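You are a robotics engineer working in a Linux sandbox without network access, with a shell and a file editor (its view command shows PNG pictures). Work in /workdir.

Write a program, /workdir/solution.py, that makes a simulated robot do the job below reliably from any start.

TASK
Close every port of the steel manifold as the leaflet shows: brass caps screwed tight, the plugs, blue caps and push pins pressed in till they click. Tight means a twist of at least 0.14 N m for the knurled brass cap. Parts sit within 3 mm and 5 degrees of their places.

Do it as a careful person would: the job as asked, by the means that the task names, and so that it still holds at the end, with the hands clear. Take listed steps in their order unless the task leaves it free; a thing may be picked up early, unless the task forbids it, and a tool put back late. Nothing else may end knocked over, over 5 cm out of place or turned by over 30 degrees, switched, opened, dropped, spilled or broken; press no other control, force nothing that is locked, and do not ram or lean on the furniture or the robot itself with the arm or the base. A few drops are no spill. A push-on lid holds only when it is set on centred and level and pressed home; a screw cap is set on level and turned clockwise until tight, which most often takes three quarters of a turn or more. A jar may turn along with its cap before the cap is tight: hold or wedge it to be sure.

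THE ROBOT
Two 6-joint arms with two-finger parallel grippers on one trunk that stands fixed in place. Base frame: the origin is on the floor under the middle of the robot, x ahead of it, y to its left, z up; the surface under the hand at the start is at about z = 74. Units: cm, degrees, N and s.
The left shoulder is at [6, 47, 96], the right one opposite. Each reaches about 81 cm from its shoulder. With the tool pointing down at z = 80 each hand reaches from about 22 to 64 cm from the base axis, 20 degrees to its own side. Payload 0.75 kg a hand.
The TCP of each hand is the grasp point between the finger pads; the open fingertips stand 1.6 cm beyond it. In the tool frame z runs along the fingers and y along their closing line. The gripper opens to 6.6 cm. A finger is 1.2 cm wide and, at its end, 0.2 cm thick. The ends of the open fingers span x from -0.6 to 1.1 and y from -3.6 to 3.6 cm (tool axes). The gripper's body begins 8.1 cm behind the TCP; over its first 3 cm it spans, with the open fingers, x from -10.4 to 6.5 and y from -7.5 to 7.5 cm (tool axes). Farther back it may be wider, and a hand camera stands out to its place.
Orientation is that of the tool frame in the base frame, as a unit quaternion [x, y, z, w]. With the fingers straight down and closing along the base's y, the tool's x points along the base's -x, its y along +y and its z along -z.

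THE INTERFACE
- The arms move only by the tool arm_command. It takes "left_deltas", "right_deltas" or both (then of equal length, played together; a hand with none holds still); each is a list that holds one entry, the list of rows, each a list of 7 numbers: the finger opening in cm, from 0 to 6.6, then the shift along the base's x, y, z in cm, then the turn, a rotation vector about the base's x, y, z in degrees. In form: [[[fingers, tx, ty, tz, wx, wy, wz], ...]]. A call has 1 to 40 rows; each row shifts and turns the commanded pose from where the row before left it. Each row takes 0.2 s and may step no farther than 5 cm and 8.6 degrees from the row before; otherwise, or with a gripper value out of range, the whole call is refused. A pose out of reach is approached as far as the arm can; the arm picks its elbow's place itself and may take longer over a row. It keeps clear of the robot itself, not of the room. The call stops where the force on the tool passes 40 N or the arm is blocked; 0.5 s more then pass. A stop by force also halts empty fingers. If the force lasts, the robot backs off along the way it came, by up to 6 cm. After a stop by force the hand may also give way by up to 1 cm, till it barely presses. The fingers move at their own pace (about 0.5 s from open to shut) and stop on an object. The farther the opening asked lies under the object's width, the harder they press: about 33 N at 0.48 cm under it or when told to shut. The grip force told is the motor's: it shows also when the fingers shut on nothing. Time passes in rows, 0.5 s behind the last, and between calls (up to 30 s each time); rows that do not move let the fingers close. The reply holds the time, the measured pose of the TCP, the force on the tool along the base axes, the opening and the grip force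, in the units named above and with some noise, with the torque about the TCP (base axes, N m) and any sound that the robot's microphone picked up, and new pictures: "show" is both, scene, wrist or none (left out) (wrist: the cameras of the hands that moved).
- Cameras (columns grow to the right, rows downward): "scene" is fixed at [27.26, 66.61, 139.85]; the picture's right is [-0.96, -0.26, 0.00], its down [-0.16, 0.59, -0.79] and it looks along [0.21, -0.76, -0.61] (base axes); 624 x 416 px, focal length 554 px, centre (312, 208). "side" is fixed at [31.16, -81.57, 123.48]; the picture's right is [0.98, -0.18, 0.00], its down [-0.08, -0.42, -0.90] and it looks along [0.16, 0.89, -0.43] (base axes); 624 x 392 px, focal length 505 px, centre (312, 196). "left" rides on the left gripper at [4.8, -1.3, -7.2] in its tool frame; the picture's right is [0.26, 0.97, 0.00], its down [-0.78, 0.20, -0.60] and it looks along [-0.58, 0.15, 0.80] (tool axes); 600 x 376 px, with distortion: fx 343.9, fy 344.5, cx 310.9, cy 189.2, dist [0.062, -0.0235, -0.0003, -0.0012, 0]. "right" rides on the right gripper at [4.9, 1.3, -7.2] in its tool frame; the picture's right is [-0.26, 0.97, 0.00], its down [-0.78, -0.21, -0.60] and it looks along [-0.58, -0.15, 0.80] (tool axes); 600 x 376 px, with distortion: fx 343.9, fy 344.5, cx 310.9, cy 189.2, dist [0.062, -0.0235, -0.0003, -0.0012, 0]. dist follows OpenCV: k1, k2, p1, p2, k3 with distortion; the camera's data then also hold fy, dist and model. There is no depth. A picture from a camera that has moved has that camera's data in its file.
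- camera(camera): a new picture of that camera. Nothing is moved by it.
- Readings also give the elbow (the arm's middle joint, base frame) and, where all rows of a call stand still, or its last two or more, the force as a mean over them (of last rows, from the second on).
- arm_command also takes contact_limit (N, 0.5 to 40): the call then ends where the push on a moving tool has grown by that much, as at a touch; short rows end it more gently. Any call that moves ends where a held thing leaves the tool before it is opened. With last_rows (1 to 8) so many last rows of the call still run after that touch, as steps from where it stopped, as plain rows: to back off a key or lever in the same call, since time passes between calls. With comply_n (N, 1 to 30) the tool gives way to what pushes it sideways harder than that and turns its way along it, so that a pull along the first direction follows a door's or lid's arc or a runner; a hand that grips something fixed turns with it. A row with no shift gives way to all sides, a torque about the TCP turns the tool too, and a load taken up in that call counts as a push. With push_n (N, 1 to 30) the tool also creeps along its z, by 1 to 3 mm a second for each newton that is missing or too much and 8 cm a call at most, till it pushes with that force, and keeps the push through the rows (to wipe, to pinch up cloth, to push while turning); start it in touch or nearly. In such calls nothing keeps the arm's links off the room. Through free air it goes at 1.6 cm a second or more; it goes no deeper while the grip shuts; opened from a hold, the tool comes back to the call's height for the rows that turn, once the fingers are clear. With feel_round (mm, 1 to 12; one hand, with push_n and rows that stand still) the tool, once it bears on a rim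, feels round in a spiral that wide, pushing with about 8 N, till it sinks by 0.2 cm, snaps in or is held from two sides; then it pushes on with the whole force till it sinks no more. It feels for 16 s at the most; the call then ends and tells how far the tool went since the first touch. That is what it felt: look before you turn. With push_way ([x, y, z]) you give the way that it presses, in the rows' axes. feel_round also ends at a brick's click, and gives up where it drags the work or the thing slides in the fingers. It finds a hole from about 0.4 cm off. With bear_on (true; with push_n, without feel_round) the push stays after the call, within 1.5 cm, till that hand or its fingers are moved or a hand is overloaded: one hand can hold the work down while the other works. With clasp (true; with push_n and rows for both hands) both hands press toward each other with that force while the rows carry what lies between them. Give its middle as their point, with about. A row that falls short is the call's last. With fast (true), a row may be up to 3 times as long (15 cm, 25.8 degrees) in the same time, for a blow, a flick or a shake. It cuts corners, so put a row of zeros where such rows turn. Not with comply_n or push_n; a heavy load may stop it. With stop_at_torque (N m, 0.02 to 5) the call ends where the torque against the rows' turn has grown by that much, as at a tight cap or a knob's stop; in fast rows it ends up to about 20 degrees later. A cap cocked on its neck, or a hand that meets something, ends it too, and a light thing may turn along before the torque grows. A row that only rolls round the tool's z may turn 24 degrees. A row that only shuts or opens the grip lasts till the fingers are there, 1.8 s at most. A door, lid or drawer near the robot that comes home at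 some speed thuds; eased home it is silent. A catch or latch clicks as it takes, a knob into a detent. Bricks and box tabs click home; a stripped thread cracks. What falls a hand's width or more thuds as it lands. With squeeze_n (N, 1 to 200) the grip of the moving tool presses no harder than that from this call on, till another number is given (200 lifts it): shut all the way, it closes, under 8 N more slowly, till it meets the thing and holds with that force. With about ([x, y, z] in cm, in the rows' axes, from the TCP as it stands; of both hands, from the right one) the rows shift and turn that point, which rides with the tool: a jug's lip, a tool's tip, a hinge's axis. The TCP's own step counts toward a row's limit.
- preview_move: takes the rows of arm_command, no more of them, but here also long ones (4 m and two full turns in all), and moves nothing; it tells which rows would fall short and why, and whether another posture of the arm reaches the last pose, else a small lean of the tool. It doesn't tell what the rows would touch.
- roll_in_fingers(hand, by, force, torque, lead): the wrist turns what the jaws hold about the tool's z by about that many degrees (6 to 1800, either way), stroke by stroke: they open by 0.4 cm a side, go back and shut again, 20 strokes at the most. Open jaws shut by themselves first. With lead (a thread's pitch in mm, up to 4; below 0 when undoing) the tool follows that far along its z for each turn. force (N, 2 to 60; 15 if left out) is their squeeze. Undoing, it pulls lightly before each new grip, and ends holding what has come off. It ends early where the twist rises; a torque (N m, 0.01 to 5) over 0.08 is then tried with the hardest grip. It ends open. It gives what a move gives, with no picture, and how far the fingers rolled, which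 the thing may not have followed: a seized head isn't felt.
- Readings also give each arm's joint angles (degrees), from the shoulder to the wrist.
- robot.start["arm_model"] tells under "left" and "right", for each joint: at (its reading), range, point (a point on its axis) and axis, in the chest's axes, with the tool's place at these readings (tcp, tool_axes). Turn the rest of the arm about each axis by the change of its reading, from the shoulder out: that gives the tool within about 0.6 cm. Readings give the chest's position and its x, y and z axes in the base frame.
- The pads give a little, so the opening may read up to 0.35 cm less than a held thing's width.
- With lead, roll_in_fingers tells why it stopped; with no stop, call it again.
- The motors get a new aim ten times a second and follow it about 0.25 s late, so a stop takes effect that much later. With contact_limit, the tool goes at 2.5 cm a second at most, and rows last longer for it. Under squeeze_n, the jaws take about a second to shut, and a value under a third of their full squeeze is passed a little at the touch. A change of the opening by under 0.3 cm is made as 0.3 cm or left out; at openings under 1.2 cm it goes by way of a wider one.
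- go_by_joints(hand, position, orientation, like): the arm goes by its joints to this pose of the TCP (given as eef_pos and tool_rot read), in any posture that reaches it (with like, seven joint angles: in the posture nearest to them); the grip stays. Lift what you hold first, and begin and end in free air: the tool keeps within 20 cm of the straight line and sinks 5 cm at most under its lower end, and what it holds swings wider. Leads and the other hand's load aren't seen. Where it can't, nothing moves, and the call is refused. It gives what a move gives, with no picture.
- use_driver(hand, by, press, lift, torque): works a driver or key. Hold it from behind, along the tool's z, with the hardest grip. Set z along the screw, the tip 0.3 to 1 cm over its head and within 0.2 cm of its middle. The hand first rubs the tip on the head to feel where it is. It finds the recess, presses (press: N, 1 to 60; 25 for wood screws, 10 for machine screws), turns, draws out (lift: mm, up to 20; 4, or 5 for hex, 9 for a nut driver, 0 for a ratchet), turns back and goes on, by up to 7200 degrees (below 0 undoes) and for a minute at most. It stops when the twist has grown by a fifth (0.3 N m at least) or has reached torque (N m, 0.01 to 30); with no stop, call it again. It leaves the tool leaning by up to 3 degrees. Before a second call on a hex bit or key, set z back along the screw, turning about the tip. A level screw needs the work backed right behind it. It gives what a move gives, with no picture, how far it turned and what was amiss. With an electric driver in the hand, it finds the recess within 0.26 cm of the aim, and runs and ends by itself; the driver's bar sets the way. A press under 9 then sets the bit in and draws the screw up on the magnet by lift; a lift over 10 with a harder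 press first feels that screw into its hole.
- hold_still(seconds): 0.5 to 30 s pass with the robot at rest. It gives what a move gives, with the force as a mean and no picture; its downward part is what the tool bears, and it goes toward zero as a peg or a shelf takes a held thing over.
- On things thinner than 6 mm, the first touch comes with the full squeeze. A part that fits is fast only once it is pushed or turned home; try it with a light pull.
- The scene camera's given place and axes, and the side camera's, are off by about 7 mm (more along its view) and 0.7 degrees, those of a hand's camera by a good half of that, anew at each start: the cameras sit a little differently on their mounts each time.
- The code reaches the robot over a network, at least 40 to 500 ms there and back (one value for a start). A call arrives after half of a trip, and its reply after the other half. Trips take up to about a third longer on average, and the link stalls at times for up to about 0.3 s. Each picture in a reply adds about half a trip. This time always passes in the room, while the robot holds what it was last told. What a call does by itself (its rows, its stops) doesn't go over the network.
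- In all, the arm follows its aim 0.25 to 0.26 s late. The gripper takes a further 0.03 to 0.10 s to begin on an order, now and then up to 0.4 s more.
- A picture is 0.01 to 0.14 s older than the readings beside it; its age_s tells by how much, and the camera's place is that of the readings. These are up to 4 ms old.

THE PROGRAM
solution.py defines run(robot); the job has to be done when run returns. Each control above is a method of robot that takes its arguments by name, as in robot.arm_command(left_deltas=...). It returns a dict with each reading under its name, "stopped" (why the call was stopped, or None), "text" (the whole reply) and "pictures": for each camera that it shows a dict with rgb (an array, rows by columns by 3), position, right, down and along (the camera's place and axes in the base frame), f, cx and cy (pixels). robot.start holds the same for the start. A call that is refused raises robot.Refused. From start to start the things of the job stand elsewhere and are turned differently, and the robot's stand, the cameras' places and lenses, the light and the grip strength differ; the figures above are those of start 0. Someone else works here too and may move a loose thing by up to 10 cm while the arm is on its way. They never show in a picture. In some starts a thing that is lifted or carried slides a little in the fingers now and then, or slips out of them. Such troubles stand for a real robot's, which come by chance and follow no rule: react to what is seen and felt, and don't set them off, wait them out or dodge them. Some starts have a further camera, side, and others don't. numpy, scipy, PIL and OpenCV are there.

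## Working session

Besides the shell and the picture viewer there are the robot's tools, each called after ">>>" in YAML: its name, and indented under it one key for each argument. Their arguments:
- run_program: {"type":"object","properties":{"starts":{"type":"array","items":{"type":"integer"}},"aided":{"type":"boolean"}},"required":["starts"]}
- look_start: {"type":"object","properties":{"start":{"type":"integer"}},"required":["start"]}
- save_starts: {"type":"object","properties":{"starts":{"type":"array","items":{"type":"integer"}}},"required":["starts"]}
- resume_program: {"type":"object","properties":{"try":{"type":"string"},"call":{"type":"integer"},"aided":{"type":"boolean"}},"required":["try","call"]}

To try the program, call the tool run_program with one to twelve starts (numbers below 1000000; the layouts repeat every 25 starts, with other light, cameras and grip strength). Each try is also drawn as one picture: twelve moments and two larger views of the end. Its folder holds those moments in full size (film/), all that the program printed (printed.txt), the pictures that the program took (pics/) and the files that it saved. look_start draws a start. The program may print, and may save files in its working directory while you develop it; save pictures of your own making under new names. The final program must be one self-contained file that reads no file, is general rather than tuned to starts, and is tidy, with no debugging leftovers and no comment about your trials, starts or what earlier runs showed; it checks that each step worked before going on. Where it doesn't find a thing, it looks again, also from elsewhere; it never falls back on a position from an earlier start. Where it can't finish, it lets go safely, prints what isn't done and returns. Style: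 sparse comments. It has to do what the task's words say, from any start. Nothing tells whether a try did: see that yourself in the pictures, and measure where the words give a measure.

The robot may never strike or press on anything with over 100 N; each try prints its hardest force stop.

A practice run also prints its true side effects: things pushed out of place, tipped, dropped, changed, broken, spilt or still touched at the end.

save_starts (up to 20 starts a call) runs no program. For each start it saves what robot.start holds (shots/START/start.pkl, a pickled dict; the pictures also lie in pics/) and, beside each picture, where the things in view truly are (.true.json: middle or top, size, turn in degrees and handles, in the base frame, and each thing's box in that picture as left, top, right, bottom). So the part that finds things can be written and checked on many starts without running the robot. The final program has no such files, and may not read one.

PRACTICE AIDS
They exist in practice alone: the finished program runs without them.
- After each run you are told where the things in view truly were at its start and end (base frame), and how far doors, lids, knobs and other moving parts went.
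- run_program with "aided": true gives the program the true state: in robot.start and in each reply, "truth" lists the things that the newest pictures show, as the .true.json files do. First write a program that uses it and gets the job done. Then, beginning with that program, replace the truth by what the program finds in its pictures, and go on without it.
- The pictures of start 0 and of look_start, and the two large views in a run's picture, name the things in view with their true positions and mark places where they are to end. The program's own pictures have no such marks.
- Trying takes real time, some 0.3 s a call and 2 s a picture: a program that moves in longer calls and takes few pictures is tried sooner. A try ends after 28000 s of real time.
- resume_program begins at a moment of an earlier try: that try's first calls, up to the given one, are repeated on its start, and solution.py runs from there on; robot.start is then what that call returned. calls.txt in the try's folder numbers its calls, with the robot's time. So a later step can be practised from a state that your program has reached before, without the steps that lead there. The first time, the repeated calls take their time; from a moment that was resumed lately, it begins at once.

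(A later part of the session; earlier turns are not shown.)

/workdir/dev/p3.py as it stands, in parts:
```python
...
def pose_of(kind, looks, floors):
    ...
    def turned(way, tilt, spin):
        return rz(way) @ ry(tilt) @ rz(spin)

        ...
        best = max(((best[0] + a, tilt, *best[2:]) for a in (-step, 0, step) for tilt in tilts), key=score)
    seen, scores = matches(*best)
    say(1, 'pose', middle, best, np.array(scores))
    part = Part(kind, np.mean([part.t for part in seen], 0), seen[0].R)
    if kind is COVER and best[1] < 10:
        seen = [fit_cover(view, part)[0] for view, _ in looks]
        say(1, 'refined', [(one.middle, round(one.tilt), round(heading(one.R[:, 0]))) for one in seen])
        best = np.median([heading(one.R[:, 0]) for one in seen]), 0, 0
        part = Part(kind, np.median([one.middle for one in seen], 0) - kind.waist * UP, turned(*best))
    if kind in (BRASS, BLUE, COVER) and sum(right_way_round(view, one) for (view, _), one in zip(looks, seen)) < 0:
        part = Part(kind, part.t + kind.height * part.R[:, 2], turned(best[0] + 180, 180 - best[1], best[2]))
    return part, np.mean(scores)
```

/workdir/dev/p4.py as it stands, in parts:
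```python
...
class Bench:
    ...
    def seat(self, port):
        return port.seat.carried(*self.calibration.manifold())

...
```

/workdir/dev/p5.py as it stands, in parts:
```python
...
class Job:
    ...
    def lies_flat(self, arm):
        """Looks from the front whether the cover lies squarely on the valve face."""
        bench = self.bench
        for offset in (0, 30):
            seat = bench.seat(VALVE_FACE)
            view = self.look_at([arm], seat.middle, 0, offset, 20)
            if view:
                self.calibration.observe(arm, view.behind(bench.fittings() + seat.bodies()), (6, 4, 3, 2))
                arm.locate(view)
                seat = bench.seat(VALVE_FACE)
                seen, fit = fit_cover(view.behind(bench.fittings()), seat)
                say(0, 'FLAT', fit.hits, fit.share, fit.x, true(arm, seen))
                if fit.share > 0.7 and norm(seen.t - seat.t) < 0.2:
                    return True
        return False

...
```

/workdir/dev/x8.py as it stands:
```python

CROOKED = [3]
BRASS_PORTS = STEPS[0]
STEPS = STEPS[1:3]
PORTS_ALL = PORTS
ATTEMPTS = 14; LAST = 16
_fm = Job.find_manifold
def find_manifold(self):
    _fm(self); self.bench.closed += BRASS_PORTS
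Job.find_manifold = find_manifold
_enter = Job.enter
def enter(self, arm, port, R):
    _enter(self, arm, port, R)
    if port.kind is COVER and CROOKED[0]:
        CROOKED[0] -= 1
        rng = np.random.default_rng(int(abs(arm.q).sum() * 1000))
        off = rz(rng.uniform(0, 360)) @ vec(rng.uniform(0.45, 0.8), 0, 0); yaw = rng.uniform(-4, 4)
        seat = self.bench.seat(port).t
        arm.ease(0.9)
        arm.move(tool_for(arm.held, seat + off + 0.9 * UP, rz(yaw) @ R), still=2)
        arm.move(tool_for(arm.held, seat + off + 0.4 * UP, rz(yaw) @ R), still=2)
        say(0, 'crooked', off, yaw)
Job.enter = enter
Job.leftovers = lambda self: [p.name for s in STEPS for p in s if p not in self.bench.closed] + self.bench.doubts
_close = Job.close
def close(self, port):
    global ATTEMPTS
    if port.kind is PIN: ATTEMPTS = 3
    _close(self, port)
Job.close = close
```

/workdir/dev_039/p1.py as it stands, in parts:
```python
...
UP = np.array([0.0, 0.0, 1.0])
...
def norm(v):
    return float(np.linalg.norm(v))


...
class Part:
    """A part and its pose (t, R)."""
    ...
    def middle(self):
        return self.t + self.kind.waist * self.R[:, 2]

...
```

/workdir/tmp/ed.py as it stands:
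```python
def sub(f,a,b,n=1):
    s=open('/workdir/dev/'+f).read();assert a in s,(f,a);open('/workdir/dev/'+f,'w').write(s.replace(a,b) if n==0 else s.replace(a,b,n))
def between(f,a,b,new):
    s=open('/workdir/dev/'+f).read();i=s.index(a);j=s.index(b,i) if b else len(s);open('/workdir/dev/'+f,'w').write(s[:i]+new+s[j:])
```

>>> run_program:
  starts: [1016,1010,1002,1007,1021,1013]
  aided: true

```text
start 1016: the program ran to its end; ended at 949 s after 477 calls; force stops 0; side effects: none; picture: runs/046_start1016/film.png
truly, at the start (base frame, cm): valve face cover middle [54.1, 25.3, 74.7], turned -59.0 degrees; large port plug middle [68.2, -18.4, 75.3], turned -110.0 degrees; large port plug middle [62.9, -16.0, 75.3], turned -81.0 degrees; small port plug middle [46.5, -20.2, 75.3], turned -107.0 degrees; small port plug middle [59.4, -23.7, 75.3], turned -116.0 degrees; small port plug middle [61.5, -31.8, 75.3], turned -91.0 degrees; thread cap middle [51.5, -14.0, 74.8], turned -88.0 degrees; thread cap middle [39.7, -24.2, 74.8], turned -105.0 degrees; knurled brass cap middle [45.7, 8.0, 74.9], turned -75.0 degrees; knurled brass cap middle [43.7, 23.6, 74.9], turned -71.0 degrees; push pin middle [63.3, 27.0, 76.2], turned -70.0 degrees; push pin middle [64.9, 22.9, 76.2], turned -70.0 degrees; steel manifold middle [55.7, 1.0, 77.3], turned -90.0 degrees; push pin holder middle [64.1, 25.0, 75.3], turned -70.0 degrees
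truly, at the end (base frame, cm): valve face cover middle [59.4, 1.6, 79.6], turned -93.0 degrees; large port plug middle [68.2, -18.4, 75.3], turned -110.0 degrees; large port plug middle [62.9, -16.0, 75.3], turned -81.0 degrees; small port plug middle [46.5, -20.2, 75.3], turned -107.0 degrees; small port plug middle [59.4, -23.7, 75.3], turned -116.0 degrees; small port plug middle [61.5, -31.8, 75.3], turned -91.0 degrees; thread cap middle [51.5, -14.0, 74.8], turned -88.0 degrees; thread cap middle [39.7, -24.2, 74.8], turned -105.0 degrees; knurled brass cap middle [45.7, 8.0, 74.9], turned -75.0 degrees; knurled brass cap middle [43.7, 23.6, 74.9], turned -71.0 degrees; push pin middle [63.3, 27.0, 76.2], turned -70.0 degrees; push pin middle [64.9, 22.9, 76.2], turned -70.0 degrees; push pin holder middle [64.1, 25.0, 75.3], turned -70.0 degrees
Trying again, as the cover does not lie flat.
Trying again, as the cover is no longer where it was.
Trying again, as the cover is no longer where it was.
Trying again, as the left arm has no room for the cover.
Trying again, as the cover does not lie flat.
Trying again, as the cover is no longer where it was.
Trying again, as the cover is no longer where it was.
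Trying again, as the left arm was stopped: stopped in row 3 (left hand): the held thing left the tool; the commanded pose is now the measured one.
Trying again, as the cover is no longer where it was.
Trying again, as the cover is no longer where it was.
Trying again, as the right arm has no room to set the cover down.
Trying again, as the cover does not lie flat.
Trying again, as the cover is no longer where it was.
Trying again, as the cover is no longer where it was.
Stopped: no cover could be brought to its place
Not done: valve face; right pin hole; left pin hole
[147] found 0.89 [58.  1. 79.] 0
[216] crooked [0.52 0.41 0.  ] 1.53
[225] FLAT 78 0.61 [ 0.51  0.65  0.37 -1.64  1.97  3.95] TRUE-me [ 0.2
[227] FLAT 90 0.73 [ 0.87  0.59  0.21  1.38 -4.95  2.81] TRUE-me [-0.0
[242] found 0.85 [59.  1. 79.] 0
[262] found 0.85 [59.  1. 79.] 0
[280] found 0.85 [59.  1. 79.] 0
[311] found 0.85 [61.  1. 80.] 180
[335] found 0.86 [60.  1. 79.] 0
[357] found 0.86 [61.  1. 79.] 0
[424] crooked [0.44 0.46 0.  ] -2.73
[432] FLAT 99 0.82 [ 0.72  0.54  0.14 -0.26  0.09  0.3 ] TRUE-me [-0.0
[434] FLAT 84 0.74 [ 0.59  0.59  0.19 -1.37 -1.45 -0.87] TRUE-me [0.11
[450] found 0.86 [59.  1. 79.] 0
[470] found 0.85 [59.  1. 79.] 0
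[475] EXC 
calls 477 cpu 85

start 1010: the program ran to its end; ended at 1076 s after 543 calls; force stops 0; side effects: none; picture: runs/046_start1010/film.png
truly, at the start (base frame, cm): valve face cover middle [52.9, 11.8, 74.7], turned -54.0 degrees; large port plug middle [68.8, -27.3, 75.3], turned -66.0 degrees; large port plug middle [61.6, -27.8, 75.3], turned -75.0 degrees; small port plug middle [69.2, -16.6, 75.3], turned -123.0 degrees; small port plug middle [64.0, -37.8, 75.3], turned -91.0 degrees; small port plug middle [55.2, -42.3, 75.3], turned -58.0 degrees; thread cap middle [37.7, -24.6, 74.8], turned -61.0 degrees; thread cap middle [47.2, -31.2, 74.8], turned -60.0 degrees; knurled brass cap middle [38.5, -1.5, 74.9], turned -114.0 degrees; knurled brass cap middle [55.3, 21.1, 74.9], turned -112.0 degrees; push pin middle [65.1, 19.1, 76.2], turned -72.0 degrees; push pin middle [66.5, 15.0, 76.2], turned -72.0 degrees; steel manifold middle [55.7, -9.0, 77.3], turned -90.0 degrees; push pin holder middle [65.8, 17.1, 75.3], turned -72.0 degrees
truly, at the end (base frame, cm): valve face cover middle [58.7, -9.1, 79.2], turned -90.0 degrees; large port plug middle [68.8, -27.3, 75.3], turned -66.0 degrees; large port plug middle [61.6, -27.8, 75.3], turned -75.0 degrees; small port plug middle [69.2, -16.6, 75.3], turned -123.0 degrees; small port plug middle [64.0, -37.8, 75.3], turned -91.0 degrees; small port plug middle [55.2, -42.3, 75.3], turned -58.0 degrees; thread cap middle [37.7, -24.6, 74.8], turned -61.0 degrees; thread cap middle [47.2, -31.2, 74.8], turned -60.0 degrees; knurled brass cap middle [38.5, -1.5, 74.9], turned -114.0 degrees; knurled brass cap middle [55.3, 21.1, 74.9], turned -112.0 degrees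; push pin middle [58.7, -6.8, 79.6], turned -17.0 degrees; push pin middle [58.7, -11.2, 79.6], turned -86.0 degrees
Trying again, as the cover does not lie flat.
Trying again, as the cover is no longer where it was.
Trying again, as the cover is no longer where it was.
Trying again, as the cover does not lie flat.
Trying again, as the cover is no longer where it was.
Trying again, as the cover is no longer where it was.
Trying again, as the cover does not lie flat.
Trying again, as the right arm has no room for the cover.
Every port is closed.
[128] FLAT 136 0.99 [-0.46 -0.4   0.31  3.16 -3.9  -3.58] TRUE-me [-0.
[130] FLAT 129 0.96 [-0.46 -0.34  0.27  3.24 -4.47 -3.6 ] TRUE-me [-0.
[141] found 0.93 [ 58. -10.  79.] 0
[157] found 0.93 [ 58. -10.  79.] 0
[173] found 0.93 [ 58. -10.  79.] 0
[204] crooked [ 0.44 -0.31  0.  ] 0.25
[213] FLAT 101 0.77 [ 0.46 -0.5   0.31  2.83  3.78 -0.85] TRUE-me [ 0.
[215] FLAT 112 0.85 [ 0.52 -0.43  0.25  3.2   4.56 -0.57] TRUE-me [-0.
[226] found 0.94 [ 59. -10.  79.] 0
[242] found 0.92 [ 59. -10.  79.] 0
[258] found 0.92 [ 59. -10.  79.] 0
[289] crooked [ 0.45 -0.06  0.  ] 2.75
[297] FLAT 125 0.98 [ 0.38 -0.02  0.16 -0.04  5.71  1.77] TRUE-me [-0.
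[299] FLAT 118 0.92 [0.38 0.04 0.1  0.21 5.13 1.89] TRUE-me [-0.08 -0.
[310] found 0.92 [59. -9. 79.] 0
[384] FLAT 128 0.98 [ 0.04 -0.06 -0.01  0.31  0.81  0.11] TRUE-me [-0.
calls 543 cpu 60

start 1002: the program ran to its end; ended at 1056 s after 543 calls; force stops 0; side effects: none; picture: runs/046_start1002/film.png
truly, at the start (base frame, cm): valve face cover middle [54.1, 18.6, 74.7], turned -97.0 degrees; large port plug middle [68.3, -19.3, 75.3], turned -78.0 degrees; large port plug middle [62.4, -28.2, 75.3], turned -110.0 degrees; small port plug middle [56.0, -15.3, 75.3], turned -120.0 degrees; small port plug middle [67.6, -13.0, 75.3], turned -90.0 degrees; small port plug middle [46.9, -30.1, 75.3], turned -109.0 degrees; thread cap middle [49.0, -14.3, 74.8], turned -109.0 degrees; thread cap middle [61.0, -20.4, 74.8], turned -78.0 degrees; knurled brass cap middle [38.3, 16.3, 74.9], turned -83.0 degrees; knurled brass cap middle [49.0, 27.7, 74.9], turned -121.0 degrees; push pin middle [64.2, 27.7, 76.2], turned -89.0 degrees; push pin middle [64.3, 23.3, 76.2], turned -89.0 degrees; steel manifold middle [55.7, 1.0, 77.3], turned -90.0 degrees; push pin holder middle [64.2, 25.5, 75.3], turned -89.0 degrees
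truly, at the end (base frame, cm): valve face cover middle [58.7, 1.0, 79.2], turned -90.0 degrees; large port plug middle [68.3, -19.3, 75.3], turned -78.0 degrees; large port plug middle [62.4, -28.2, 75.3], turned -110.0 degrees; small port plug middle [56.0, -15.3, 75.3], turned -120.0 degrees; small port plug middle [67.6, -13.0, 75.3], turned -90.0 degrees; small port plug middle [46.9, -30.1, 75.3], turned -109.0 degrees; thread cap middle [49.0, -14.3, 74.8], turned -109.0 degrees; thread cap middle [61.0, -20.4, 74.8], turned -78.0 degrees; knurled brass cap middle [38.3, 16.3, 74.9], turned -83.0 degrees; knurled brass cap middle [49.0, 27.7, 74.9], turned -121.0 degrees; push pin middle [58.7, 3.2, 79.6], turned -112.0 degrees; push pin middle [58.7, -1.2, 79.6], turned -142.0 degrees; push pin holder middle [64.2, 25.6, 75.3], turned -89.0 degrees
Trying again, as the cover does not lie flat.
Trying again, as the cover is no longer where it was.
Trying again, as the cover is no longer where it was.
Trying again, as the left arm has no room for the cover.
Trying again, as the cover does not lie flat.
Trying again, as the cover is no longer where it was.
Trying again, as the cover is no longer where it was.
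Trying again, as the left arm has no room for the cover.
Trying again, as the cover does not lie flat.
Trying again, as the cover is no longer where it was.
Trying again, as the cover is no longer where it was.
Trying again, as the left arm has no room for the cover.
Every port is closed.
[110] found 0.91 [58.  2. 79.] 0
[126] found 0.91 [58.  2. 79.] 0
[142] found 0.91 [58.  2. 79.] 0
[208] crooked [-0.46  0.32  0.  ] 3.95
[216] FLAT 130 0.98 [-0.07  0.48  0.27 -3.28 -4.06  3.83] TRUE-me [-0.
[218] FLAT 126 0.95 [-0.09  0.52  0.3  -3.2  -3.71  3.87] TRUE-me [-0.
[229] found 0.91 [59.  2. 79.] 0
[245] found 0.91 [59.  2. 79.] 0
[261] found 0.91 [59.  2. 79.] 0
[330] crooked [-0.1   0.52  0.  ] 1.4
[338] FLAT 133 1.0 [-0.16  0.58  0.27 -3.25 -3.86  0.76] TRUE-me [-0.1
[340] FLAT 121 0.91 [-0.18  0.61  0.3  -3.25 -3.74  0.72] TRUE-me [-0.
[351] found 0.91 [58.  2. 79.] 0
[367] found 0.91 [58.  2. 79.] 0
[383] found 0.91 [58.  2. 79.] 0
[453] FLAT 124 0.98 [ 0.08 -0.   -0.08 -0.06  0.54 -0.56] TRUE-me [-0.
calls 543 cpu 63

start 1007: the program ran to its end; ended at 962 s after 517 calls; force stops 0; side effects: none; picture: runs/046_start1007/film.png
truly, at the start (base frame, cm): valve face cover middle [58.7, 26.8, 74.7], turned -88.0 degrees; large port plug middle [65.2, -15.1, 75.3], turned -113.0 degrees; large port plug middle [62.7, -21.3, 75.3], turned -104.0 degrees; small port plug middle [43.0, -7.4, 75.3], turned -84.0 degrees; small port plug middle [54.6, -23.3, 75.3], turned -93.0 degrees; small port plug middle [48.6, -21.2, 75.3], turned -118.0 degrees; thread cap middle [44.7, -16.5, 74.8], turned -109.0 degrees; thread cap middle [46.0, -27.5, 74.8], turned -99.0 degrees; knurled brass cap middle [46.1, 20.2, 74.9], turned -87.0 degrees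; knurled brass cap middle [50.6, 30.2, 74.9], turned -107.0 degrees; push pin middle [68.1, 25.5, 76.2], turned -93.0 degrees; push pin middle [67.9, 21.1, 76.2], turned -93.0 degrees; steel manifold middle [55.7, 1.0, 77.3], turned -90.0 degrees
truly, at the end (base frame, cm): valve face cover middle [58.7, 1.0, 79.2], turned -90.0 degrees; large port plug middle [65.2, -15.1, 75.3], turned -113.0 degrees; large port plug middle [62.7, -21.3, 75.3], turned -104.0 degrees; small port plug middle [43.0, -7.4, 75.3], turned -84.0 degrees; small port plug middle [54.6, -23.3, 75.3], turned -93.0 degrees; small port plug middle [48.6, -21.2, 75.3], turned -118.0 degrees; thread cap middle [44.7, -16.5, 74.8], turned -109.0 degrees; thread cap middle [46.0, -27.5, 74.8], turned -99.0 degrees; knurled brass cap middle [46.1, 20.2, 74.9], turned -87.0 degrees; knurled brass cap middle [50.6, 30.2, 74.9], turned -107.0 degrees; push pin middle [58.7, -1.2, 79.6], turned -119.0 degrees; push pin middle [58.7, 3.2, 79.5], turned -113.0 degrees
Trying again, as the cover does not lie flat.
Trying again, as the cover is no longer where it was.
Trying again, as the cover is no longer where it was.
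Trying again, as the left arm has no room for the cover.
Trying again, as the cover does not lie flat.
Trying again, as the cover is no longer where it was.
Trying again, as the cover is no longer where it was.
Trying again, as the left arm has no room for the cover.
Trying again, as the cover does not lie flat.
Trying again, as the left arm has no room for the cover.
Every port is closed.
[93] FLAT 95 0.78 [ 0.42 -0.53  0.26  1.56  4.98  1.31] TRUE-me [-0.12
[95] FLAT 92 0.76 [ 0.25 -0.43  0.36  1.18  4.81  0.5 ] TRUE-me [ 0.05
[106] found 0.93 [59.  1. 79.] 0
[124] found 0.93 [59.  0. 79.] 0
[142] found 0.93 [59.  0. 79.] 0
[209] crooked [ 0.46 -0.36  0.  ] 2.39
[217] FLAT 95 0.77 [ 0.68 -0.41  0.35  3.22 -8.12  2.44] TRUE-me [ 0.1
[219] FLAT 85 0.7 [ 0.61 -0.43  0.25  0.36  0.68 -0.28] TRUE-me [ 0.19
[232] found 0.91 [59.  1. 79.] 0
[250] found 0.91 [59.  1. 79.] 0
[268] found 0.92 [59.  1. 79.] 0
[335] crooked [0.48 0.15 0.  ] -3.63
[343] FLAT 98 0.75 [ 0.7  -0.05  0.1  -0.22  2.93 -0.86] TRUE-me [-0.1
[346] FLAT 100 0.84 [ 0.63  0.03  0.11 -1.23  3.96 -2.49] TRUE-me [-0.
[357] found 0.94 [59.  1. 79.] 0
[431] FLAT 124 0.98 [ 0.14 -0.1  -0.06 -0.1   0.56 -0.05] TRUE-me [-0.
calls 517 cpu 68

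start 1021: the program ran to its end; ended at 836 s after 473 calls; force stops 0; side effects: none; picture: runs/046_start1021/film.png
truly, at the start (base frame, cm): valve face cover middle [54.7, 21.9, 74.7], turned -87.0 degrees; large port plug middle [62.9, -19.2, 75.3], turned -88.0 degrees; large port plug middle [71.6, -27.2, 75.3], turned -116.0 degrees; small port plug middle [44.9, -11.6, 75.3], turned -63.0 degrees; small port plug middle [46.1, -18.9, 75.3], turned -120.0 degrees; small port plug middle [51.2, -26.4, 75.3], turned -53.0 degrees; thread cap middle [52.0, -16.4, 74.8], turned -110.0 degrees; thread cap middle [35.6, -14.8, 74.8], turned -51.0 degrees; knurled brass cap middle [48.1, 18.3, 74.9], turned -71.0 degrees; knurled brass cap middle [41.2, 17.5, 74.9], turned -102.0 degrees; push pin middle [64.8, 29.5, 76.2], turned -95.0 degrees; push pin middle [64.5, 25.1, 76.2], turned -95.0 degrees; steel manifold middle [55.7, 1.0, 77.3], turned -90.0 degrees; push pin holder middle [64.6, 27.3, 75.3], turned -95.0 degrees
truly, at the end (base frame, cm): valve face cover middle [58.7, 1.0, 79.2], turned -90.0 degrees; large port plug middle [62.9, -19.2, 75.3], turned -88.0 degrees; large port plug middle [71.6, -27.2, 75.3], turned -116.0 degrees; small port plug middle [44.9, -11.6, 75.3], turned -63.0 degrees; small port plug middle [46.1, -18.9, 75.3], turned -120.0 degrees; small port plug middle [51.2, -26.4, 75.3], turned -53.0 degrees; thread cap middle [52.0, -16.4, 74.8], turned -110.0 degrees; thread cap middle [35.6, -14.8, 74.8], turned -51.0 degrees; knurled brass cap middle [48.1, 18.3, 74.9], turned -71.0 degrees; knurled brass cap middle [41.2, 17.5, 74.9], turned -102.0 degrees; push pin middle [58.7, -1.2,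 79.6], turned -77.0 degrees; push pin middle [58.7, 3.2, 79.6], turned -123.0 degrees; push pin holder middle [64.5, 27.0, 75.3], turned -94.0 degrees
Trying again, as the cover does not lie flat.
Trying again, as the left arm has no room for the cover.
Trying again, as the cover does not lie flat.
Trying again, as the left arm has no room for the cover.
Trying again, as the cover does not lie flat.
Trying again, as the cover is no longer where it was.
Trying again, as the cover is no longer where it was.
Trying again, as the left arm has no room for the cover.
Every port is closed.
[85] crooked [0.   0.76 0.  ] -2.78
[94] FLAT 130 0.99 [ 0.03  0.81  0.14 -3.42  0.56 -2.12] TRUE-me [-0.0
[96] FLAT 103 0.81 [ 0.04  0.82  0.16 -3.24  0.34 -2.15] TRUE-me [-0.0
[107] found 0.91 [59.  2. 79.] 0
[173] crooked [-0.14  0.73  0.  ] -1.03
[182] FLAT 124 0.95 [ 0.05  0.97  0.14 -3.44  0.57 -1.17] TRUE-me [-0.
[184] FLAT 107 0.84 [ 0.05  0.99  0.16 -3.19  0.31 -1.08] TRUE-me [-0.
[197] found 0.93 [59.  2. 79.] 0
[263] crooked [-0.61  0.42  0.  ] 1.8
[271] FLAT 128 0.96 [-0.61  0.38  0.27 -2.9  -4.06  1.55] TRUE-me [-0.
[273] FLAT 106 0.79 [-0.6   0.39  0.32 -1.74 -5.57  2.22] TRUE-me [-0.
[284] found 0.92 [59.  2. 79.] 0
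[300] found 0.92 [59.  2. 79.] 0
[316] found 0.92 [59.  2. 79.] 0
[387] FLAT 123 0.98 [ 0.11 -0.07 -0.05 -0.08  0.54  0.44] TRUE-me [-0.
calls 473 cpu 47

start 1013: the program ran to its end; ended at 1266 s after 599 calls; force stops 0; side effects: none; picture: runs/046_start1013/film.png
truly, at the start (base frame, cm): valve face cover middle [57.8, 25.7, 74.7], turned -78.0 degrees; large port plug middle [66.0, -17.3, 75.3], turned -94.0 degrees; large port plug middle [62.4, -28.1, 75.3], turned -92.0 degrees; small port plug middle [57.4, -17.6, 75.3], turned -101.0 degrees; small port plug middle [60.1, -23.1, 75.3], turned -54.0 degrees; small port plug middle [53.6, -29.9, 75.3], turned -53.0 degrees; thread cap middle [42.6, -14.1, 74.8], turned -85.0 degrees; thread cap middle [48.2, -23.4, 74.8], turned -123.0 degrees; knurled brass cap middle [42.6, 18.6, 74.9], turned -91.0 degrees; knurled brass cap middle [48.3, 20.0, 74.9], turned -121.0 degrees; push pin middle [68.0, 26.7, 76.2], turned -109.0 degrees; push pin middle [66.6, 22.5, 76.2], turned -109.0 degrees; steel manifold middle [55.7, 1.0, 77.3], turned -90.0 degrees; push pin holder middle [67.3, 24.6, 75.3], turned -109.0 degrees; leaflet middle [81.1, -4.4, 87.3], turned -92.0 degrees
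truly, at the end (base frame, cm): valve face cover middle [58.7, 1.0, 79.2], turned -90.0 degrees; large port plug middle [66.0, -17.3, 75.3], turned -94.0 degrees; large port plug middle [62.4, -28.1, 75.3], turned -92.0 degrees; small port plug middle [57.4, -17.6, 75.3], turned -101.0 degrees; small port plug middle [60.1, -23.1, 75.3], turned -54.0 degrees; small port plug middle [53.6, -29.9, 75.3], turned -53.0 degrees; thread cap middle [42.6, -14.1, 74.8], turned -85.0 degrees; thread cap middle [48.2, -23.4, 74.8], turned -123.0 degrees; knurled brass cap middle [42.6, 18.6, 74.9], turned -91.0 degrees; knurled brass cap middle [48.3, 20.0, 74.9], turned -121.0 degrees; push pin middle [58.7, -1.2, 79.6], turned -103.0 degrees; push pin middle [58.7, 3.2, 79.5], turned -126.0 degrees
Trying again, as the cover does not lie flat.
Trying again, as the cover is no longer where it was.
Trying again, as the cover is no longer where it was.
Trying again, as the left arm has no room for the cover.
Trying again, as the left arm was stopped: stopped in row 4 (left hand): the held thing left the tool; the commanded pose is now the measured one.
Trying again, as the cover does not lie flat.
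Trying again, as the cover is no longer where it was.
Trying again, as the cover is no longer where it was.
Trying again, as the cover does not lie flat.
Trying again, as the cover is no longer where it was.
Trying again, as the cover is no longer where it was.
Trying again, as the left arm has no room for the cover.
Trying again, as the cover does not lie flat.
Every port is closed.
[249] crooked [0.04 0.57 0.  ] -0.88
[258] FLAT 120 0.92 [ 0.14  0.61  0.11 -3.42  0.48  0.59] TRUE-me [-0.
[260] FLAT 90 0.7 [ 0.18  0.63  0.2  -2.06 -3.26  1.5 ] TRUE-me [-0.18
[271] found 0.94 [59.  2. 79.] 0
[287] found 0.94 [59.  2. 79.] 0
[304] found 0.93 [59.  2. 79.] 0
[337] crooked [-0.62  0.11  0.  ] 2.15
[345] FLAT 125 0.95 [-0.54 -0.03  0.07 -0.14 -4.57  2.21] TRUE-me [-0.
[347] FLAT 96 0.71 [ -0.51   0.03   0.3    4.51 -14.45   5.01] TRUE-me
[358] found 0.94 [58.  1. 79.] 0
[374] found 0.94 [58.  1. 79.] 0
[390] found 0.94 [58.  1. 79.] 0
[461] FLAT 123 0.98 [ 0.16 -0.11 -0.08 -0.14  0.72 -0.18] TRUE-me [-0.
[463] FLAT 100 0.79 [ 0.19 -0.07  0.12  1.38 -6.68  0.8 ] TRUE-me [-0.
[478] found 0.93 [59.  1. 78.] 0
[514] FLAT 121 0.96 [ 0.06 -0.01 -0.08 -0.07  0.67 -0.48] TRUE-me [-0.
calls 599 cpu 89
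```

```bash
cd /workdir; tmp/sd 46_1016 280 300 'sink|grip|held|TROUB|PLAN' ; tmp/sd 46_1013 100 250 'grip|held|TROUB|PLAN' | cut -c1-170 | tail -22; cd tmp; python3 - <<'E'
from ed import *
sub('p3.py','''        part = Part(kind, np.median([one.middle for one in seen], 0) - kind.waist * UP, turned(*best))
''','''        part = Part(kind, (*np.median([one.middle[:2] for one in seen], 0), part.t[2]), turned(*best))
''')
sub('p5.py','''fit.share > 0.7 and norm(seen.t - seat.t) < 0.2:''','''fit.share > 0.7 and norm(seen.t - seat.t) < 0.28 and seen.tilt < 2.2:''')
sub('p5.py','is no longer where it was','is not seen where it was')
E
```

```text
[280] PLAN cover 14.36 left 44.44 0.12 [59.27 1.46 79.02] None
[286] sink 1.7 45 0.37 [0.18 -0.01 -0.04 -0. 0. -1.12] at [59.46 1.45 78.99] TRUE-me [0.03 -0.07 -0.12] z[78.5, 80.6] yaw -87.0 tilt 5
[288] sink 0.7 47 0.38 [0.2 -0.09 -0.09 -0. 0. -1.17] at [59.47 1.37 78.93] TRUE-me [0.02 0.01 -0.07] z[78.5, 80.6] yaw -87.0 tilt 5
[290] sink 0 54 0.44 [0.15 -0.02 -0.05 0. 0. -1.2] at [59.42 1.44 78.97] TRUE-me [0.06 -0.06 -0.1] z[78.5, 80.6] yaw -87.0 tilt 5
[292] gripped 4.67 off [0.03 -0.02 -0.04] [-0.14 -0.11 0.04]
[294] held 1 110 0.74 [-0.09 -0.01 0.19 3.58 -2.41 -3.24] at [59.2 1.18 81.8] TRUE-me [0.03 0.08 -0.04] z[81.4, 83.5] yaw -86.0 tilt 5
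[296] TROUBLE the left arm was stopped: stopped in row 3 (left hand): the held thing left the tool
[110] PLAN cover 15.34 left 44.44 0.12 [58.8 1.61 78.63] None
[115] TROUBLE the cover is no longer where it was
[130] PLAN cover 15.45 left 44.44 0.12 [58.84 1.6 78.64] None
[136] TROUBLE the cover is no longer where it was
[150] PLAN cover 20.42 left 40.51 0.12 [58.82 1.63 78.64] None
[161] gripped 4.67 off [0.04 -0.02 -0.01] [0.09 0.17 0.29]
[163] held 1 87 0.64 [-0.09 0.05 -0.21 -5.22 0.22 2.39] at [59.11 1.53 82.23] TRUE-me [0.01 0.08 0.09] z[81.9, 84.2] yaw -90.0 tilt 7
[163] TROUBLE the left arm has no room for the cover
[169] held 1 109 0.8 [-0.09 0.03 -0.08 -0.62 -2.81 -0.17] at [37.24 6.14 76.5] TRUE-me [0.01 0.09 0.02] z[76.1, 78.4] yaw -120.0 tilt 6
[171] held 1 86 0.63 [0. 0.01 -0. -0.06 -0.01 -0.05] at [37.25 6.01 75.18] TRUE-me [0.01 0.06 0.04] z[75.1, 76.7] yaw -120.0 tilt 2
[173] held 2.5 81 0.6 [0. -0. -0. 0.11 0.03 0.01] at [37.13 5.99 74.4] TRUE-me [0.01 0.09 0.02] z[74.4, 75.9] yaw -120.0 tilt 1
[182] PLAN cover 11.9 left 40.51 0.12 [37.15 5.9 74.02] None
[195] gripped 4.67 off [-0.08 -0.02 0.08] [-0.14 -0.47 -0.1]
[197] held 1 124 0.86 [0.02 -0.01 -0.02 0.2 0.66 0.58] at [37.18 5.62 77.17] TRUE-me [0.07 0.07 0.06] z[77.2, 78.6] yaw -120.0 tilt 0
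[199] TROUBLE the left arm was stopped: stopped in row 4 (left hand): the held thing left the tool
[215] PLAN cover 14.36 left 40.51 0.12 [42.44 5.78 73.94] None
[228] gripped 4.67 off [0.02 -0.03 -0.04] [0.41 0.08 0.01]
[230] held 1 117 0.81 [0.01 -0.04 -0.03 0.21 0.08 0.98] at [42.71 5.5 77.34] TRUE-me [-0.07 0.1 0.08] z[77.3, 78.8] yaw -89.0 tilt 0
[234] held 1 118 0.83 [-0.01 -0. 0.02 -0.04 0.1 0.02] at [59.41 1.51 82.38] TRUE-me [0.09 0.07 -0.05] z[82.0, 84.1] yaw -90.0 tilt 5
[236] held 1 123 0.85 [-0. -0. 0. -0.01 -0.06 0.07] at [59.16 1.36 81.04] TRUE-me [0.01 0.03 -0.02] z[80.7, 82.6] yaw -90.0 tilt 3
[238] held 1 106 0.74 [0.01 -0. -0.01 0.01 0.02 0.03] at [58.8 1.18 80.] TRUE-me [0.06 0.02 -0.07] z[79.8, 81.5] yaw -90.0 tilt 2
[240] held 2.5 85 0.6 [0.07 -0. 0.03 -0.54 -1.32 -0.05] at [58.94 1.2 79.33] TRUE-me [0.01 -0.01 0.] z[79.3, 80.8] yaw -90.0 tilt 1
```

```bash
cd /workdir; sed -i 's/^CROOKED = \[3\]/CROOKED = [2]/; s/rng.uniform(0.45, 0.8)/rng.uniform(0.3, 0.7)/; s/^ATTEMPTS = 14; LAST = 16/ATTEMPTS = 16; LAST = 1/; s/^STEPS = STEPS\[1:3\]/STEPS = STEPS[1:2]/' dev/x8.py; dev/mk p1.py p2.py p3.py p4.py p5.py x8.py; python3 -m py_compile solution.py
```

```text
(no output)
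```

>>> run_program:
  starts: [1016,1013,1000,1003,1005,1009,1018,1020]
  aided: true

```text
start 1016: the program ran to its end; ended at 457 s after 255 calls; force stops 1, the hardest at 40 N; side effects: none; picture: runs/047_start1016/film.png
truly, at the start (base frame, cm): valve face cover middle [54.1, 25.3, 74.7], turned -59.0 degrees; large port plug middle [68.2, -18.4, 75.3], turned -110.0 degrees; large port plug middle [62.9, -16.0, 75.3], turned -81.0 degrees; small port plug middle [46.5, -20.2, 75.3], turned -107.0 degrees; small port plug middle [59.4, -23.7, 75.3], turned -116.0 degrees; small port plug middle [61.5, -31.8, 75.3], turned -91.0 degrees; thread cap middle [51.5, -14.0, 74.8], turned -88.0 degrees; thread cap middle [39.7, -24.2, 74.8], turned -105.0 degrees; knurled brass cap middle [45.7, 8.0, 74.9], turned -75.0 degrees; knurled brass cap middle [43.7, 23.6, 74.9], turned -71.0 degrees; push pin middle [63.3, 27.0, 76.2], turned -70.0 degrees; push pin middle [64.9, 22.9, 76.2], turned -70.0 degrees; steel manifold middle [55.7, 1.0, 77.3], turned -90.0 degrees; push pin holder middle [64.1, 25.0, 75.3], turned -70.0 degrees
truly, at the end (base frame, cm): valve face cover middle [58.7, 1.0, 79.2], turned -90.0 degrees; large port plug middle [68.2, -18.4, 75.3], turned -110.0 degrees; large port plug middle [62.9, -16.0, 75.3], turned -81.0 degrees; small port plug middle [46.5, -20.2, 75.3], turned -107.0 degrees; small port plug middle [59.4, -23.7, 75.3], turned -116.0 degrees; small port plug middle [61.5, -31.8, 75.3], turned -91.0 degrees; thread cap middle [51.5, -14.0, 74.8], turned -88.0 degrees; thread cap middle [39.7, -24.2, 74.8], turned -105.0 degrees; knurled brass cap middle [45.7, 8.0, 74.9], turned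 -75.0 degrees; knurled brass cap middle [43.7, 23.6, 74.9], turned -71.0 degrees; push pin middle [63.3, 27.0, 76.2], turned -70.0 degrees; push pin middle [64.9, 22.9, 76.2], turned -70.0 degrees; push pin holder middle [64.1, 25.0, 75.3], turned -70.0 degrees
Trying again, as the cover does not lie flat.
Trying again, as the cover is not seen where it was.
Trying again, as the left arm has no room for the cover.
Trying again, as the left arm was stopped: stopped in row 2 (left hand): the force on the tool passed its limit at 40 N (the readings are from after the stop); the commanded pose is now the measured one.
Every port is closed.
[254] FLAT 120 0.96 [ 0.08 -0.07 -0.06 -0.06  0.61 -0.13] TRUE-me [-0.
calls 255 cpu 27

start 1013: the program ran to its end; ended at 591 s after 280 calls; force stops 0; side effects: none; picture: runs/047_start1013/film.png
truly, at the start (base frame, cm): valve face cover middle [57.8, 25.7, 74.7], turned -78.0 degrees; large port plug middle [66.0, -17.3, 75.3], turned -94.0 degrees; large port plug middle [62.4, -28.1, 75.3], turned -92.0 degrees; small port plug middle [57.4, -17.6, 75.3], turned -101.0 degrees; small port plug middle [60.1, -23.1, 75.3], turned -54.0 degrees; small port plug middle [53.6, -29.9, 75.3], turned -53.0 degrees; thread cap middle [42.6, -14.1, 74.8], turned -85.0 degrees; thread cap middle [48.2, -23.4, 74.8], turned -123.0 degrees; knurled brass cap middle [42.6, 18.6, 74.9], turned -91.0 degrees; knurled brass cap middle [48.3, 20.0, 74.9], turned -121.0 degrees; push pin middle [68.0, 26.7, 76.2], turned -109.0 degrees; push pin middle [66.6, 22.5, 76.2], turned -109.0 degrees; steel manifold middle [55.7, 1.0, 77.3], turned -90.0 degrees; push pin holder middle [67.3, 24.6, 75.3], turned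 -109.0 degrees; leaflet middle [81.1, -4.4, 87.3], turned -92.0 degrees
truly, at the end (base frame, cm): valve face cover middle [58.7, 1.0, 79.2], turned -90.0 degrees; large port plug middle [66.0, -17.3, 75.3], turned -94.0 degrees; large port plug middle [62.4, -28.1, 75.3], turned -92.0 degrees; small port plug middle [57.4, -17.6, 75.3], turned -101.0 degrees; small port plug middle [60.1, -23.1, 75.3], turned -54.0 degrees; small port plug middle [53.6, -29.9, 75.3], turned -53.0 degrees; thread cap middle [42.6, -14.1, 74.8], turned -85.0 degrees; thread cap middle [48.2, -23.4, 74.8], turned -123.0 degrees; knurled brass cap middle [42.6, 18.6, 74.9], turned -91.0 degrees; knurled brass cap middle [48.3, 20.0, 74.9], turned -121.0 degrees; push pin middle [68.0, 26.7, 76.2], turned -109.0 degrees; push pin middle [66.6, 22.5, 76.2], turned -109.0 degrees
Trying again, as the cover does not lie flat.
Trying again, as the cover does not lie flat.
Trying again, as the cover is not seen where it was.
Trying again, as the cover is not seen where it was.
Trying again, as the left arm has no room for the cover.
Every port is closed.
[279] FLAT 122 0.97 [ 0.13 -0.07 -0.09 -0.21  0.68  0.32] TRUE-me [-0.
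calls 280 cpu 39

start 1000: the program ran to its end; ended at 662 s after 344 calls; force stops 0; side effects: none; picture: runs/047_start1000/film.png
truly, at the start (base frame, cm): valve face cover middle [59.0, 23.6, 74.7], turned -94.0 degrees; large port plug middle [68.7, -9.1, 75.3], turned -77.0 degrees; large port plug middle [68.7, -19.7, 75.3], turned -106.0 degrees; small port plug middle [54.7, -17.3, 75.3], turned -106.0 degrees; small port plug middle [60.0, -24.0, 75.3], turned -63.0 degrees; small port plug middle [58.0, -33.4, 75.3], turned -85.0 degrees; thread cap middle [41.6, -13.2, 74.8], turned -110.0 degrees; thread cap middle [49.0, -28.6, 74.8], turned -75.0 degrees; knurled brass cap middle [35.6, 11.0, 74.9], turned -79.0 degrees; knurled brass cap middle [48.2, 23.0, 74.9], turned -63.0 degrees; push pin middle [67.0, 28.2, 76.2], turned -80.0 degrees; push pin middle [67.8, 23.9, 76.2], turned -80.0 degrees; steel manifold middle [55.7, 1.0, 77.3], turned -90.0 degrees; push pin holder middle [67.4, 26.0, 75.3], turned -80.0 degrees
truly, at the end (base frame, cm): valve face cover middle [58.8, 0.9, 79.2], turned 90.0 degrees; large port plug middle [68.7, -9.1, 75.3], turned -77.0 degrees; large port plug middle [68.7, -19.7, 75.3], turned -106.0 degrees; small port plug middle [54.7, -17.3, 75.3], turned -106.0 degrees; small port plug middle [60.0, -24.0, 75.3], turned -63.0 degrees; small port plug middle [58.0, -33.4, 75.3], turned -85.0 degrees; thread cap middle [41.6, -13.2, 74.8], turned -110.0 degrees; thread cap middle [49.0, -28.6, 74.8], turned -75.0 degrees; knurled brass cap middle [35.6, 11.0, 74.9], turned -79.0 degrees; knurled brass cap middle [48.2, 23.0, 74.9], turned -63.0 degrees; push pin middle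 [67.0, 28.2, 76.2], turned -80.0 degrees; push pin middle [67.8, 23.9, 76.2], turned -80.0 degrees
Trying again, as the cover does not lie flat.
Trying again, as the cover is not seen where it was.
Trying again, as the cover is not seen where it was.
Trying again, as the left arm has no room for the cover.
Trying again, as the cover does not lie flat.
Trying again, as the cover is not seen where it was.
Trying again, as the cover is not seen where it was.
Every port is closed.
[343] FLAT 115 0.93 [ 0.13 -0.1  -0.03 -0.02  0.46 -0.07] TRUE-me [-0.
calls 344 cpu 55

start 1003: the program ran to its end; ended at 631 s after 336 calls; force stops 0; side effects: none; picture: runs/047_start1003/film.png
truly, at the start (base frame, cm): valve face cover middle [51.8, 22.6, 74.7], turned -89.0 degrees; large port plug middle [65.9, -19.2, 75.3], turned -84.0 degrees; large port plug middle [63.8, -26.7, 75.3], turned -103.0 degrees; small port plug middle [43.4, -11.9, 75.3], turned -103.0 degrees; small port plug middle [58.2, -22.1, 75.3], turned -64.0 degrees; small port plug middle [58.4, -16.5, 75.3], turned -106.0 degrees; thread cap middle [42.6, -6.2, 74.8], turned -80.0 degrees; thread cap middle [46.4, -19.3, 74.8], turned -99.0 degrees; knurled brass cap middle [37.9, 11.7, 74.9], turned -65.0 degrees; knurled brass cap middle [44.4, 20.0, 74.9], turned -79.0 degrees; push pin middle [66.2, 28.8, 76.2], turned -108.0 degrees; push pin middle [64.8, 24.6, 76.2], turned -108.0 degrees; steel manifold middle [55.7, 1.0, 77.3], turned -90.0 degrees; push pin holder middle [65.5, 26.7, 75.3], turned -108.0 degrees
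truly, at the end (base frame, cm): valve face cover middle [58.6, 1.0, 79.2], turned -90.0 degrees; large port plug middle [65.9, -19.2, 75.3], turned -84.0 degrees; large port plug middle [63.8, -26.7, 75.3], turned -103.0 degrees; small port plug middle [43.4, -11.9, 75.3], turned -103.0 degrees; small port plug middle [58.2, -22.1, 75.3], turned -64.0 degrees; small port plug middle [58.4, -16.5, 75.3], turned -106.0 degrees; thread cap middle [42.6, -6.2, 74.8], turned -80.0 degrees; thread cap middle [46.4, -19.3, 74.8], turned -99.0 degrees; knurled brass cap middle [37.9, 11.7, 74.9], turned -65.0 degrees; knurled brass cap middle [44.4, 20.0, 74.9], turned -79.0 degrees; push pin middle [66.2, 28.8, 76.2], turned -108.0 degrees; push pin middle [64.8, 24.6, 76.2], turned -108.0 degrees; push pin holder middle [65.5, 26.7, 75.3], turned -108.0 degrees
Trying again, as the cover does not lie flat.
Trying again, as the cover is not seen where it was.
Trying again, as the cover is not seen where it was.
Trying again, as the right arm has no room for the cover.
Trying again, as the cover does not lie flat.
Trying again, as the cover is not seen where it was.
Trying again, as the cover is not seen where it was.
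Every port is closed.
[335] FLAT 119 0.95 [ 0.06  0.01 -0.1  -0.15  0.8  -0.27] TRUE-me [-0.
calls 336 cpu 53

start 1005: the program ran to its end; ended at 493 s after 283 calls; force stops 0; side effects: none; picture: runs/047_start1005/film.png
truly, at the start (base frame, cm): valve face cover middle [55.8, 24.7, 74.7], turned -88.0 degrees; large port plug middle [63.2, -14.4, 75.3], turned -77.0 degrees; large port plug middle [62.8, -29.3, 75.3], turned -94.0 degrees; small port plug middle [53.6, -17.1, 75.3], turned -68.0 degrees; small port plug middle [42.7, -24.9, 75.3], turned -128.0 degrees; small port plug middle [55.1, -31.4, 75.3], turned -100.0 degrees; thread cap middle [45.2, -9.2, 74.8], turned -71.0 degrees; thread cap middle [49.7, -29.6, 74.8], turned -90.0 degrees; knurled brass cap middle [44.3, 21.1, 74.9], turned -114.0 degrees; knurled brass cap middle [48.6, 26.6, 74.9], turned -54.0 degrees; push pin middle [71.5, 26.4, 76.2], turned -89.0 degrees; push pin middle [71.6, 22.0, 76.2], turned -89.0 degrees; steel manifold middle [55.7, 1.0, 77.3], turned -90.0 degrees
truly, at the end (base frame, cm): valve face cover middle [58.8, 1.0, 79.2], turned -90.0 degrees; large port plug middle [63.2, -14.4, 75.3], turned -77.0 degrees; large port plug middle [62.8, -29.3, 75.3], turned -94.0 degrees; small port plug middle [53.6, -17.1, 75.3], turned -68.0 degrees; small port plug middle [42.7, -24.9, 75.3], turned -128.0 degrees; small port plug middle [55.1, -31.4, 75.3], turned -100.0 degrees; thread cap middle [45.2, -9.2, 74.8], turned -71.0 degrees; thread cap middle [49.7, -29.6, 74.8], turned -90.0 degrees; knurled brass cap middle [44.3, 21.1, 74.9], turned -114.0 degrees; knurled brass cap middle [48.6, 26.6, 74.9], turned -54.0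 degrees; push pin middle [71.5, 26.4, 76.2], turned -89.0 degrees; push pin middle [71.6, 22.0, 76.2], turned -89.0 degrees
Trying again, as the cover does not lie flat.
Trying again, as the left arm has no room for the cover.
Trying again, as the cover does not lie flat.
Trying again, as the cover is not seen where it was.
Trying again, as the left arm has no room for the cover.
Every port is closed.
[282] FLAT 123 0.98 [ 0.11 -0.04 -0.04 -0.19  0.65 -0.2 ] TRUE-me [-0.
calls 283 cpu 32

start 1009: the program ran to its end; ended at 462 s after 231 calls; force stops 0; side effects: none; picture: runs/047_start1009/film.png
truly, at the start (base frame, cm): valve face cover middle [54.9, 20.8, 74.7], turned -124.0 degrees; large port plug middle [61.6, -20.2, 75.3], turned -90.0 degrees; large port plug middle [73.9, -21.7, 75.3], turned -89.0 degrees; small port plug middle [45.8, -11.3, 75.3], turned -104.0 degrees; small port plug middle [49.1, -23.2, 75.3], turned -80.0 degrees; small port plug middle [44.3, -25.8, 75.3], turned -80.0 degrees; thread cap middle [40.8, -12.1, 74.8], turned -81.0 degrees; thread cap middle [62.0, -24.8, 74.8], turned -87.0 degrees; knurled brass cap middle [38.7, 10.9, 74.9], turned -97.0 degrees; knurled brass cap middle [47.7, 18.3, 74.9], turned -57.0 degrees; push pin middle [65.1, 25.5, 76.2], turned -91.0 degrees; push pin middle [65.0, 21.1, 76.2], turned -91.0 degrees; steel manifold middle [55.7, 1.0, 77.3], turned -90.0 degrees; push pin holder middle [65.0, 23.3, 75.3], turned -91.0 degrees
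truly, at the end (base frame, cm): valve face cover middle [58.7, 1.0, 79.2], turned -89.0 degrees; large port plug middle [61.6, -20.2, 75.3], turned -90.0 degrees; large port plug middle [73.9, -21.7, 75.3], turned -89.0 degrees; small port plug middle [45.8, -11.3, 75.3], turned -104.0 degrees; small port plug middle [49.1, -23.2, 75.3], turned -80.0 degrees; small port plug middle [44.3, -25.8, 75.3], turned -80.0 degrees; thread cap middle [40.8, -12.1, 74.8], turned -81.0 degrees; thread cap middle [62.0, -24.8, 74.8], turned -87.0 degrees; knurled brass cap middle [38.7, 10.9, 74.9], turned -97.0 degrees; knurled brass cap middle [47.7, 18.3, 74.9], turned -57.0 degrees; push pin middle [65.1, 25.5, 76.2], turned -91.0 degrees; push pin middle [65.0, 21.1, 76.2], turned -91.0 degrees; push pin holder middle [65.0, 23.3, 75.3], turned -91.0 degrees
Trying again, as the cover does not lie flat.
Trying again, as the left arm has no room for the cover.
Trying again, as the cover does not lie flat.
Every port is closed.
[230] FLAT 123 0.98 [ 0.12 -0.   -0.07 -0.11  0.65  0.39] TRUE-me [-0.
calls 231 cpu 25

start 1018: the program ran to its end; ended at 586 s after 344 calls; force stops 0; side effects: none; picture: runs/047_start1018/film.png
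truly, at the start (base frame, cm): valve face cover middle [54.9, 22.7, 74.7], turned -115.0 degrees; large port plug middle [68.8, -10.3, 75.3], turned -96.0 degrees; large port plug middle [67.8, -23.8, 75.3], turned -64.0 degrees; small port plug middle [52.8, -17.5, 75.3], turned -71.0 degrees; small port plug middle [67.9, -15.9, 75.3], turned -103.0 degrees; small port plug middle [57.8, -17.6, 75.3], turned -118.0 degrees; thread cap middle [42.9, -18.7, 74.8], turned -80.0 degrees; thread cap middle [38.3, -25.1, 74.8], turned -114.0 degrees; knurled brass cap middle [38.5, 14.3, 74.9], turned -86.0 degrees; knurled brass cap middle [44.8, 16.8, 74.9], turned -62.0 degrees; push pin middle [69.1, 27.5, 76.2], turned -109.0 degrees; push pin middle [67.7, 23.4, 76.2], turned -109.0 degrees; steel manifold middle [55.7, 1.0, 77.3], turned -90.0 degrees; push pin holder middle [68.4, 25.4, 75.3], turned -109.0 degrees
truly, at the end (base frame, cm): valve face cover middle [58.7, 1.0, 79.2], turned -90.0 degrees; large port plug middle [68.8, -10.3, 75.3], turned -96.0 degrees; large port plug middle [67.8, -23.8, 75.3], turned -64.0 degrees; small port plug middle [52.8, -17.5, 75.3], turned -71.0 degrees; small port plug middle [67.9, -15.9, 75.3], turned -103.0 degrees; small port plug middle [57.8, -17.6, 75.3], turned -118.0 degrees; thread cap middle [42.9, -18.7, 74.8], turned -80.0 degrees; thread cap middle [38.3, -25.1, 74.8], turned -114.0 degrees; knurled brass cap middle [38.5, 14.3, 74.9], turned -86.0 degrees; knurled brass cap middle [44.8, 16.8, 74.9], turned -62.0 degrees; push pin middle [69.1, 27.5, 76.2], turned -109.0 degrees; push pin middle [67.7, 23.4, 76.2], turned -109.0 degrees
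Trying again, as the cover does not lie flat.
Trying again, as the left arm has no room for the cover.
Trying again, as the cover does not lie flat.
Trying again, as the cover does not lie flat.
Trying again, as the left arm has no room for the cover.
Trying again, as the cover is not seen where it was.
Every port is closed.
[343] FLAT 122 0.96 [ 0.05 -0.06 -0.07 -0.08  0.71 -0.13] TRUE-me [-0.
calls 344 cpu 39

start 1020: the program ran to its end; ended at 414 s after 233 calls; force stops 1, the hardest at 40 N; side effects: none; picture: runs/047_start1020/film.png
truly, at the start (base frame, cm): valve face cover middle [56.2, 21.6, 74.7], turned -120.0 degrees; large port plug middle [63.7, -16.1, 75.3], turned -61.0 degrees; large port plug middle [64.4, -22.6, 75.3], turned -81.0 degrees; small port plug middle [56.0, -15.1, 75.3], turned -88.0 degrees; small port plug middle [52.8, -24.5, 75.3], turned -77.0 degrees; small port plug middle [49.4, -29.7, 75.3], turned -97.0 degrees; thread cap middle [46.7, -8.2, 74.8], turned -90.0 degrees; thread cap middle [51.5, -17.7, 74.8], turned -116.0 degrees; knurled brass cap middle [46.0, 12.9, 74.9], turned -53.0 degrees; knurled brass cap middle [45.6, 20.0, 74.9], turned -62.0 degrees; push pin middle [67.5, 26.7, 76.2], turned -105.0 degrees; push pin middle [66.3, 22.4, 76.2], turned -105.0 degrees; steel manifold middle [55.7, 1.0, 77.3], turned -90.0 degrees
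truly, at the end (base frame, cm): valve face cover middle [58.7, 1.0, 79.2], turned -90.0 degrees; large port plug middle [63.7, -16.1, 75.3], turned -61.0 degrees; large port plug middle [64.4, -22.6, 75.3], turned -81.0 degrees; small port plug middle [56.0, -15.1, 75.3], turned -88.0 degrees; small port plug middle [52.8, -24.5, 75.3], turned -77.0 degrees; small port plug middle [49.4, -29.7, 75.3], turned -97.0 degrees; thread cap middle [46.7, -8.2, 74.8], turned -90.0 degrees; thread cap middle [51.5, -17.7, 74.8], turned -116.0 degrees; knurled brass cap middle [46.0, 12.9, 74.9], turned -53.0 degrees; knurled brass cap middle [45.6, 20.0, 74.9], turned -62.0 degrees; push pin middle [67.5, 26.7, 76.2], turned -105.0 degrees; push pin middle [66.3, 22.4, 76.2], turned -105.0 degrees
Trying again, as the left arm was stopped: stopped in row 3 (left hand): the force on the tool passed its limit at 40 N (the readings are from after the stop); the commanded pose is now the measured one.
Trying again, as the cover does not lie flat.
Trying again, as the left arm has no room for the cover.
Every port is closed.
[232] FLAT 125 0.98 [ 0.1  -0.01 -0.05 -0.05  0.52 -0.11] TRUE-me [-0.
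calls 233 cpu 22
```

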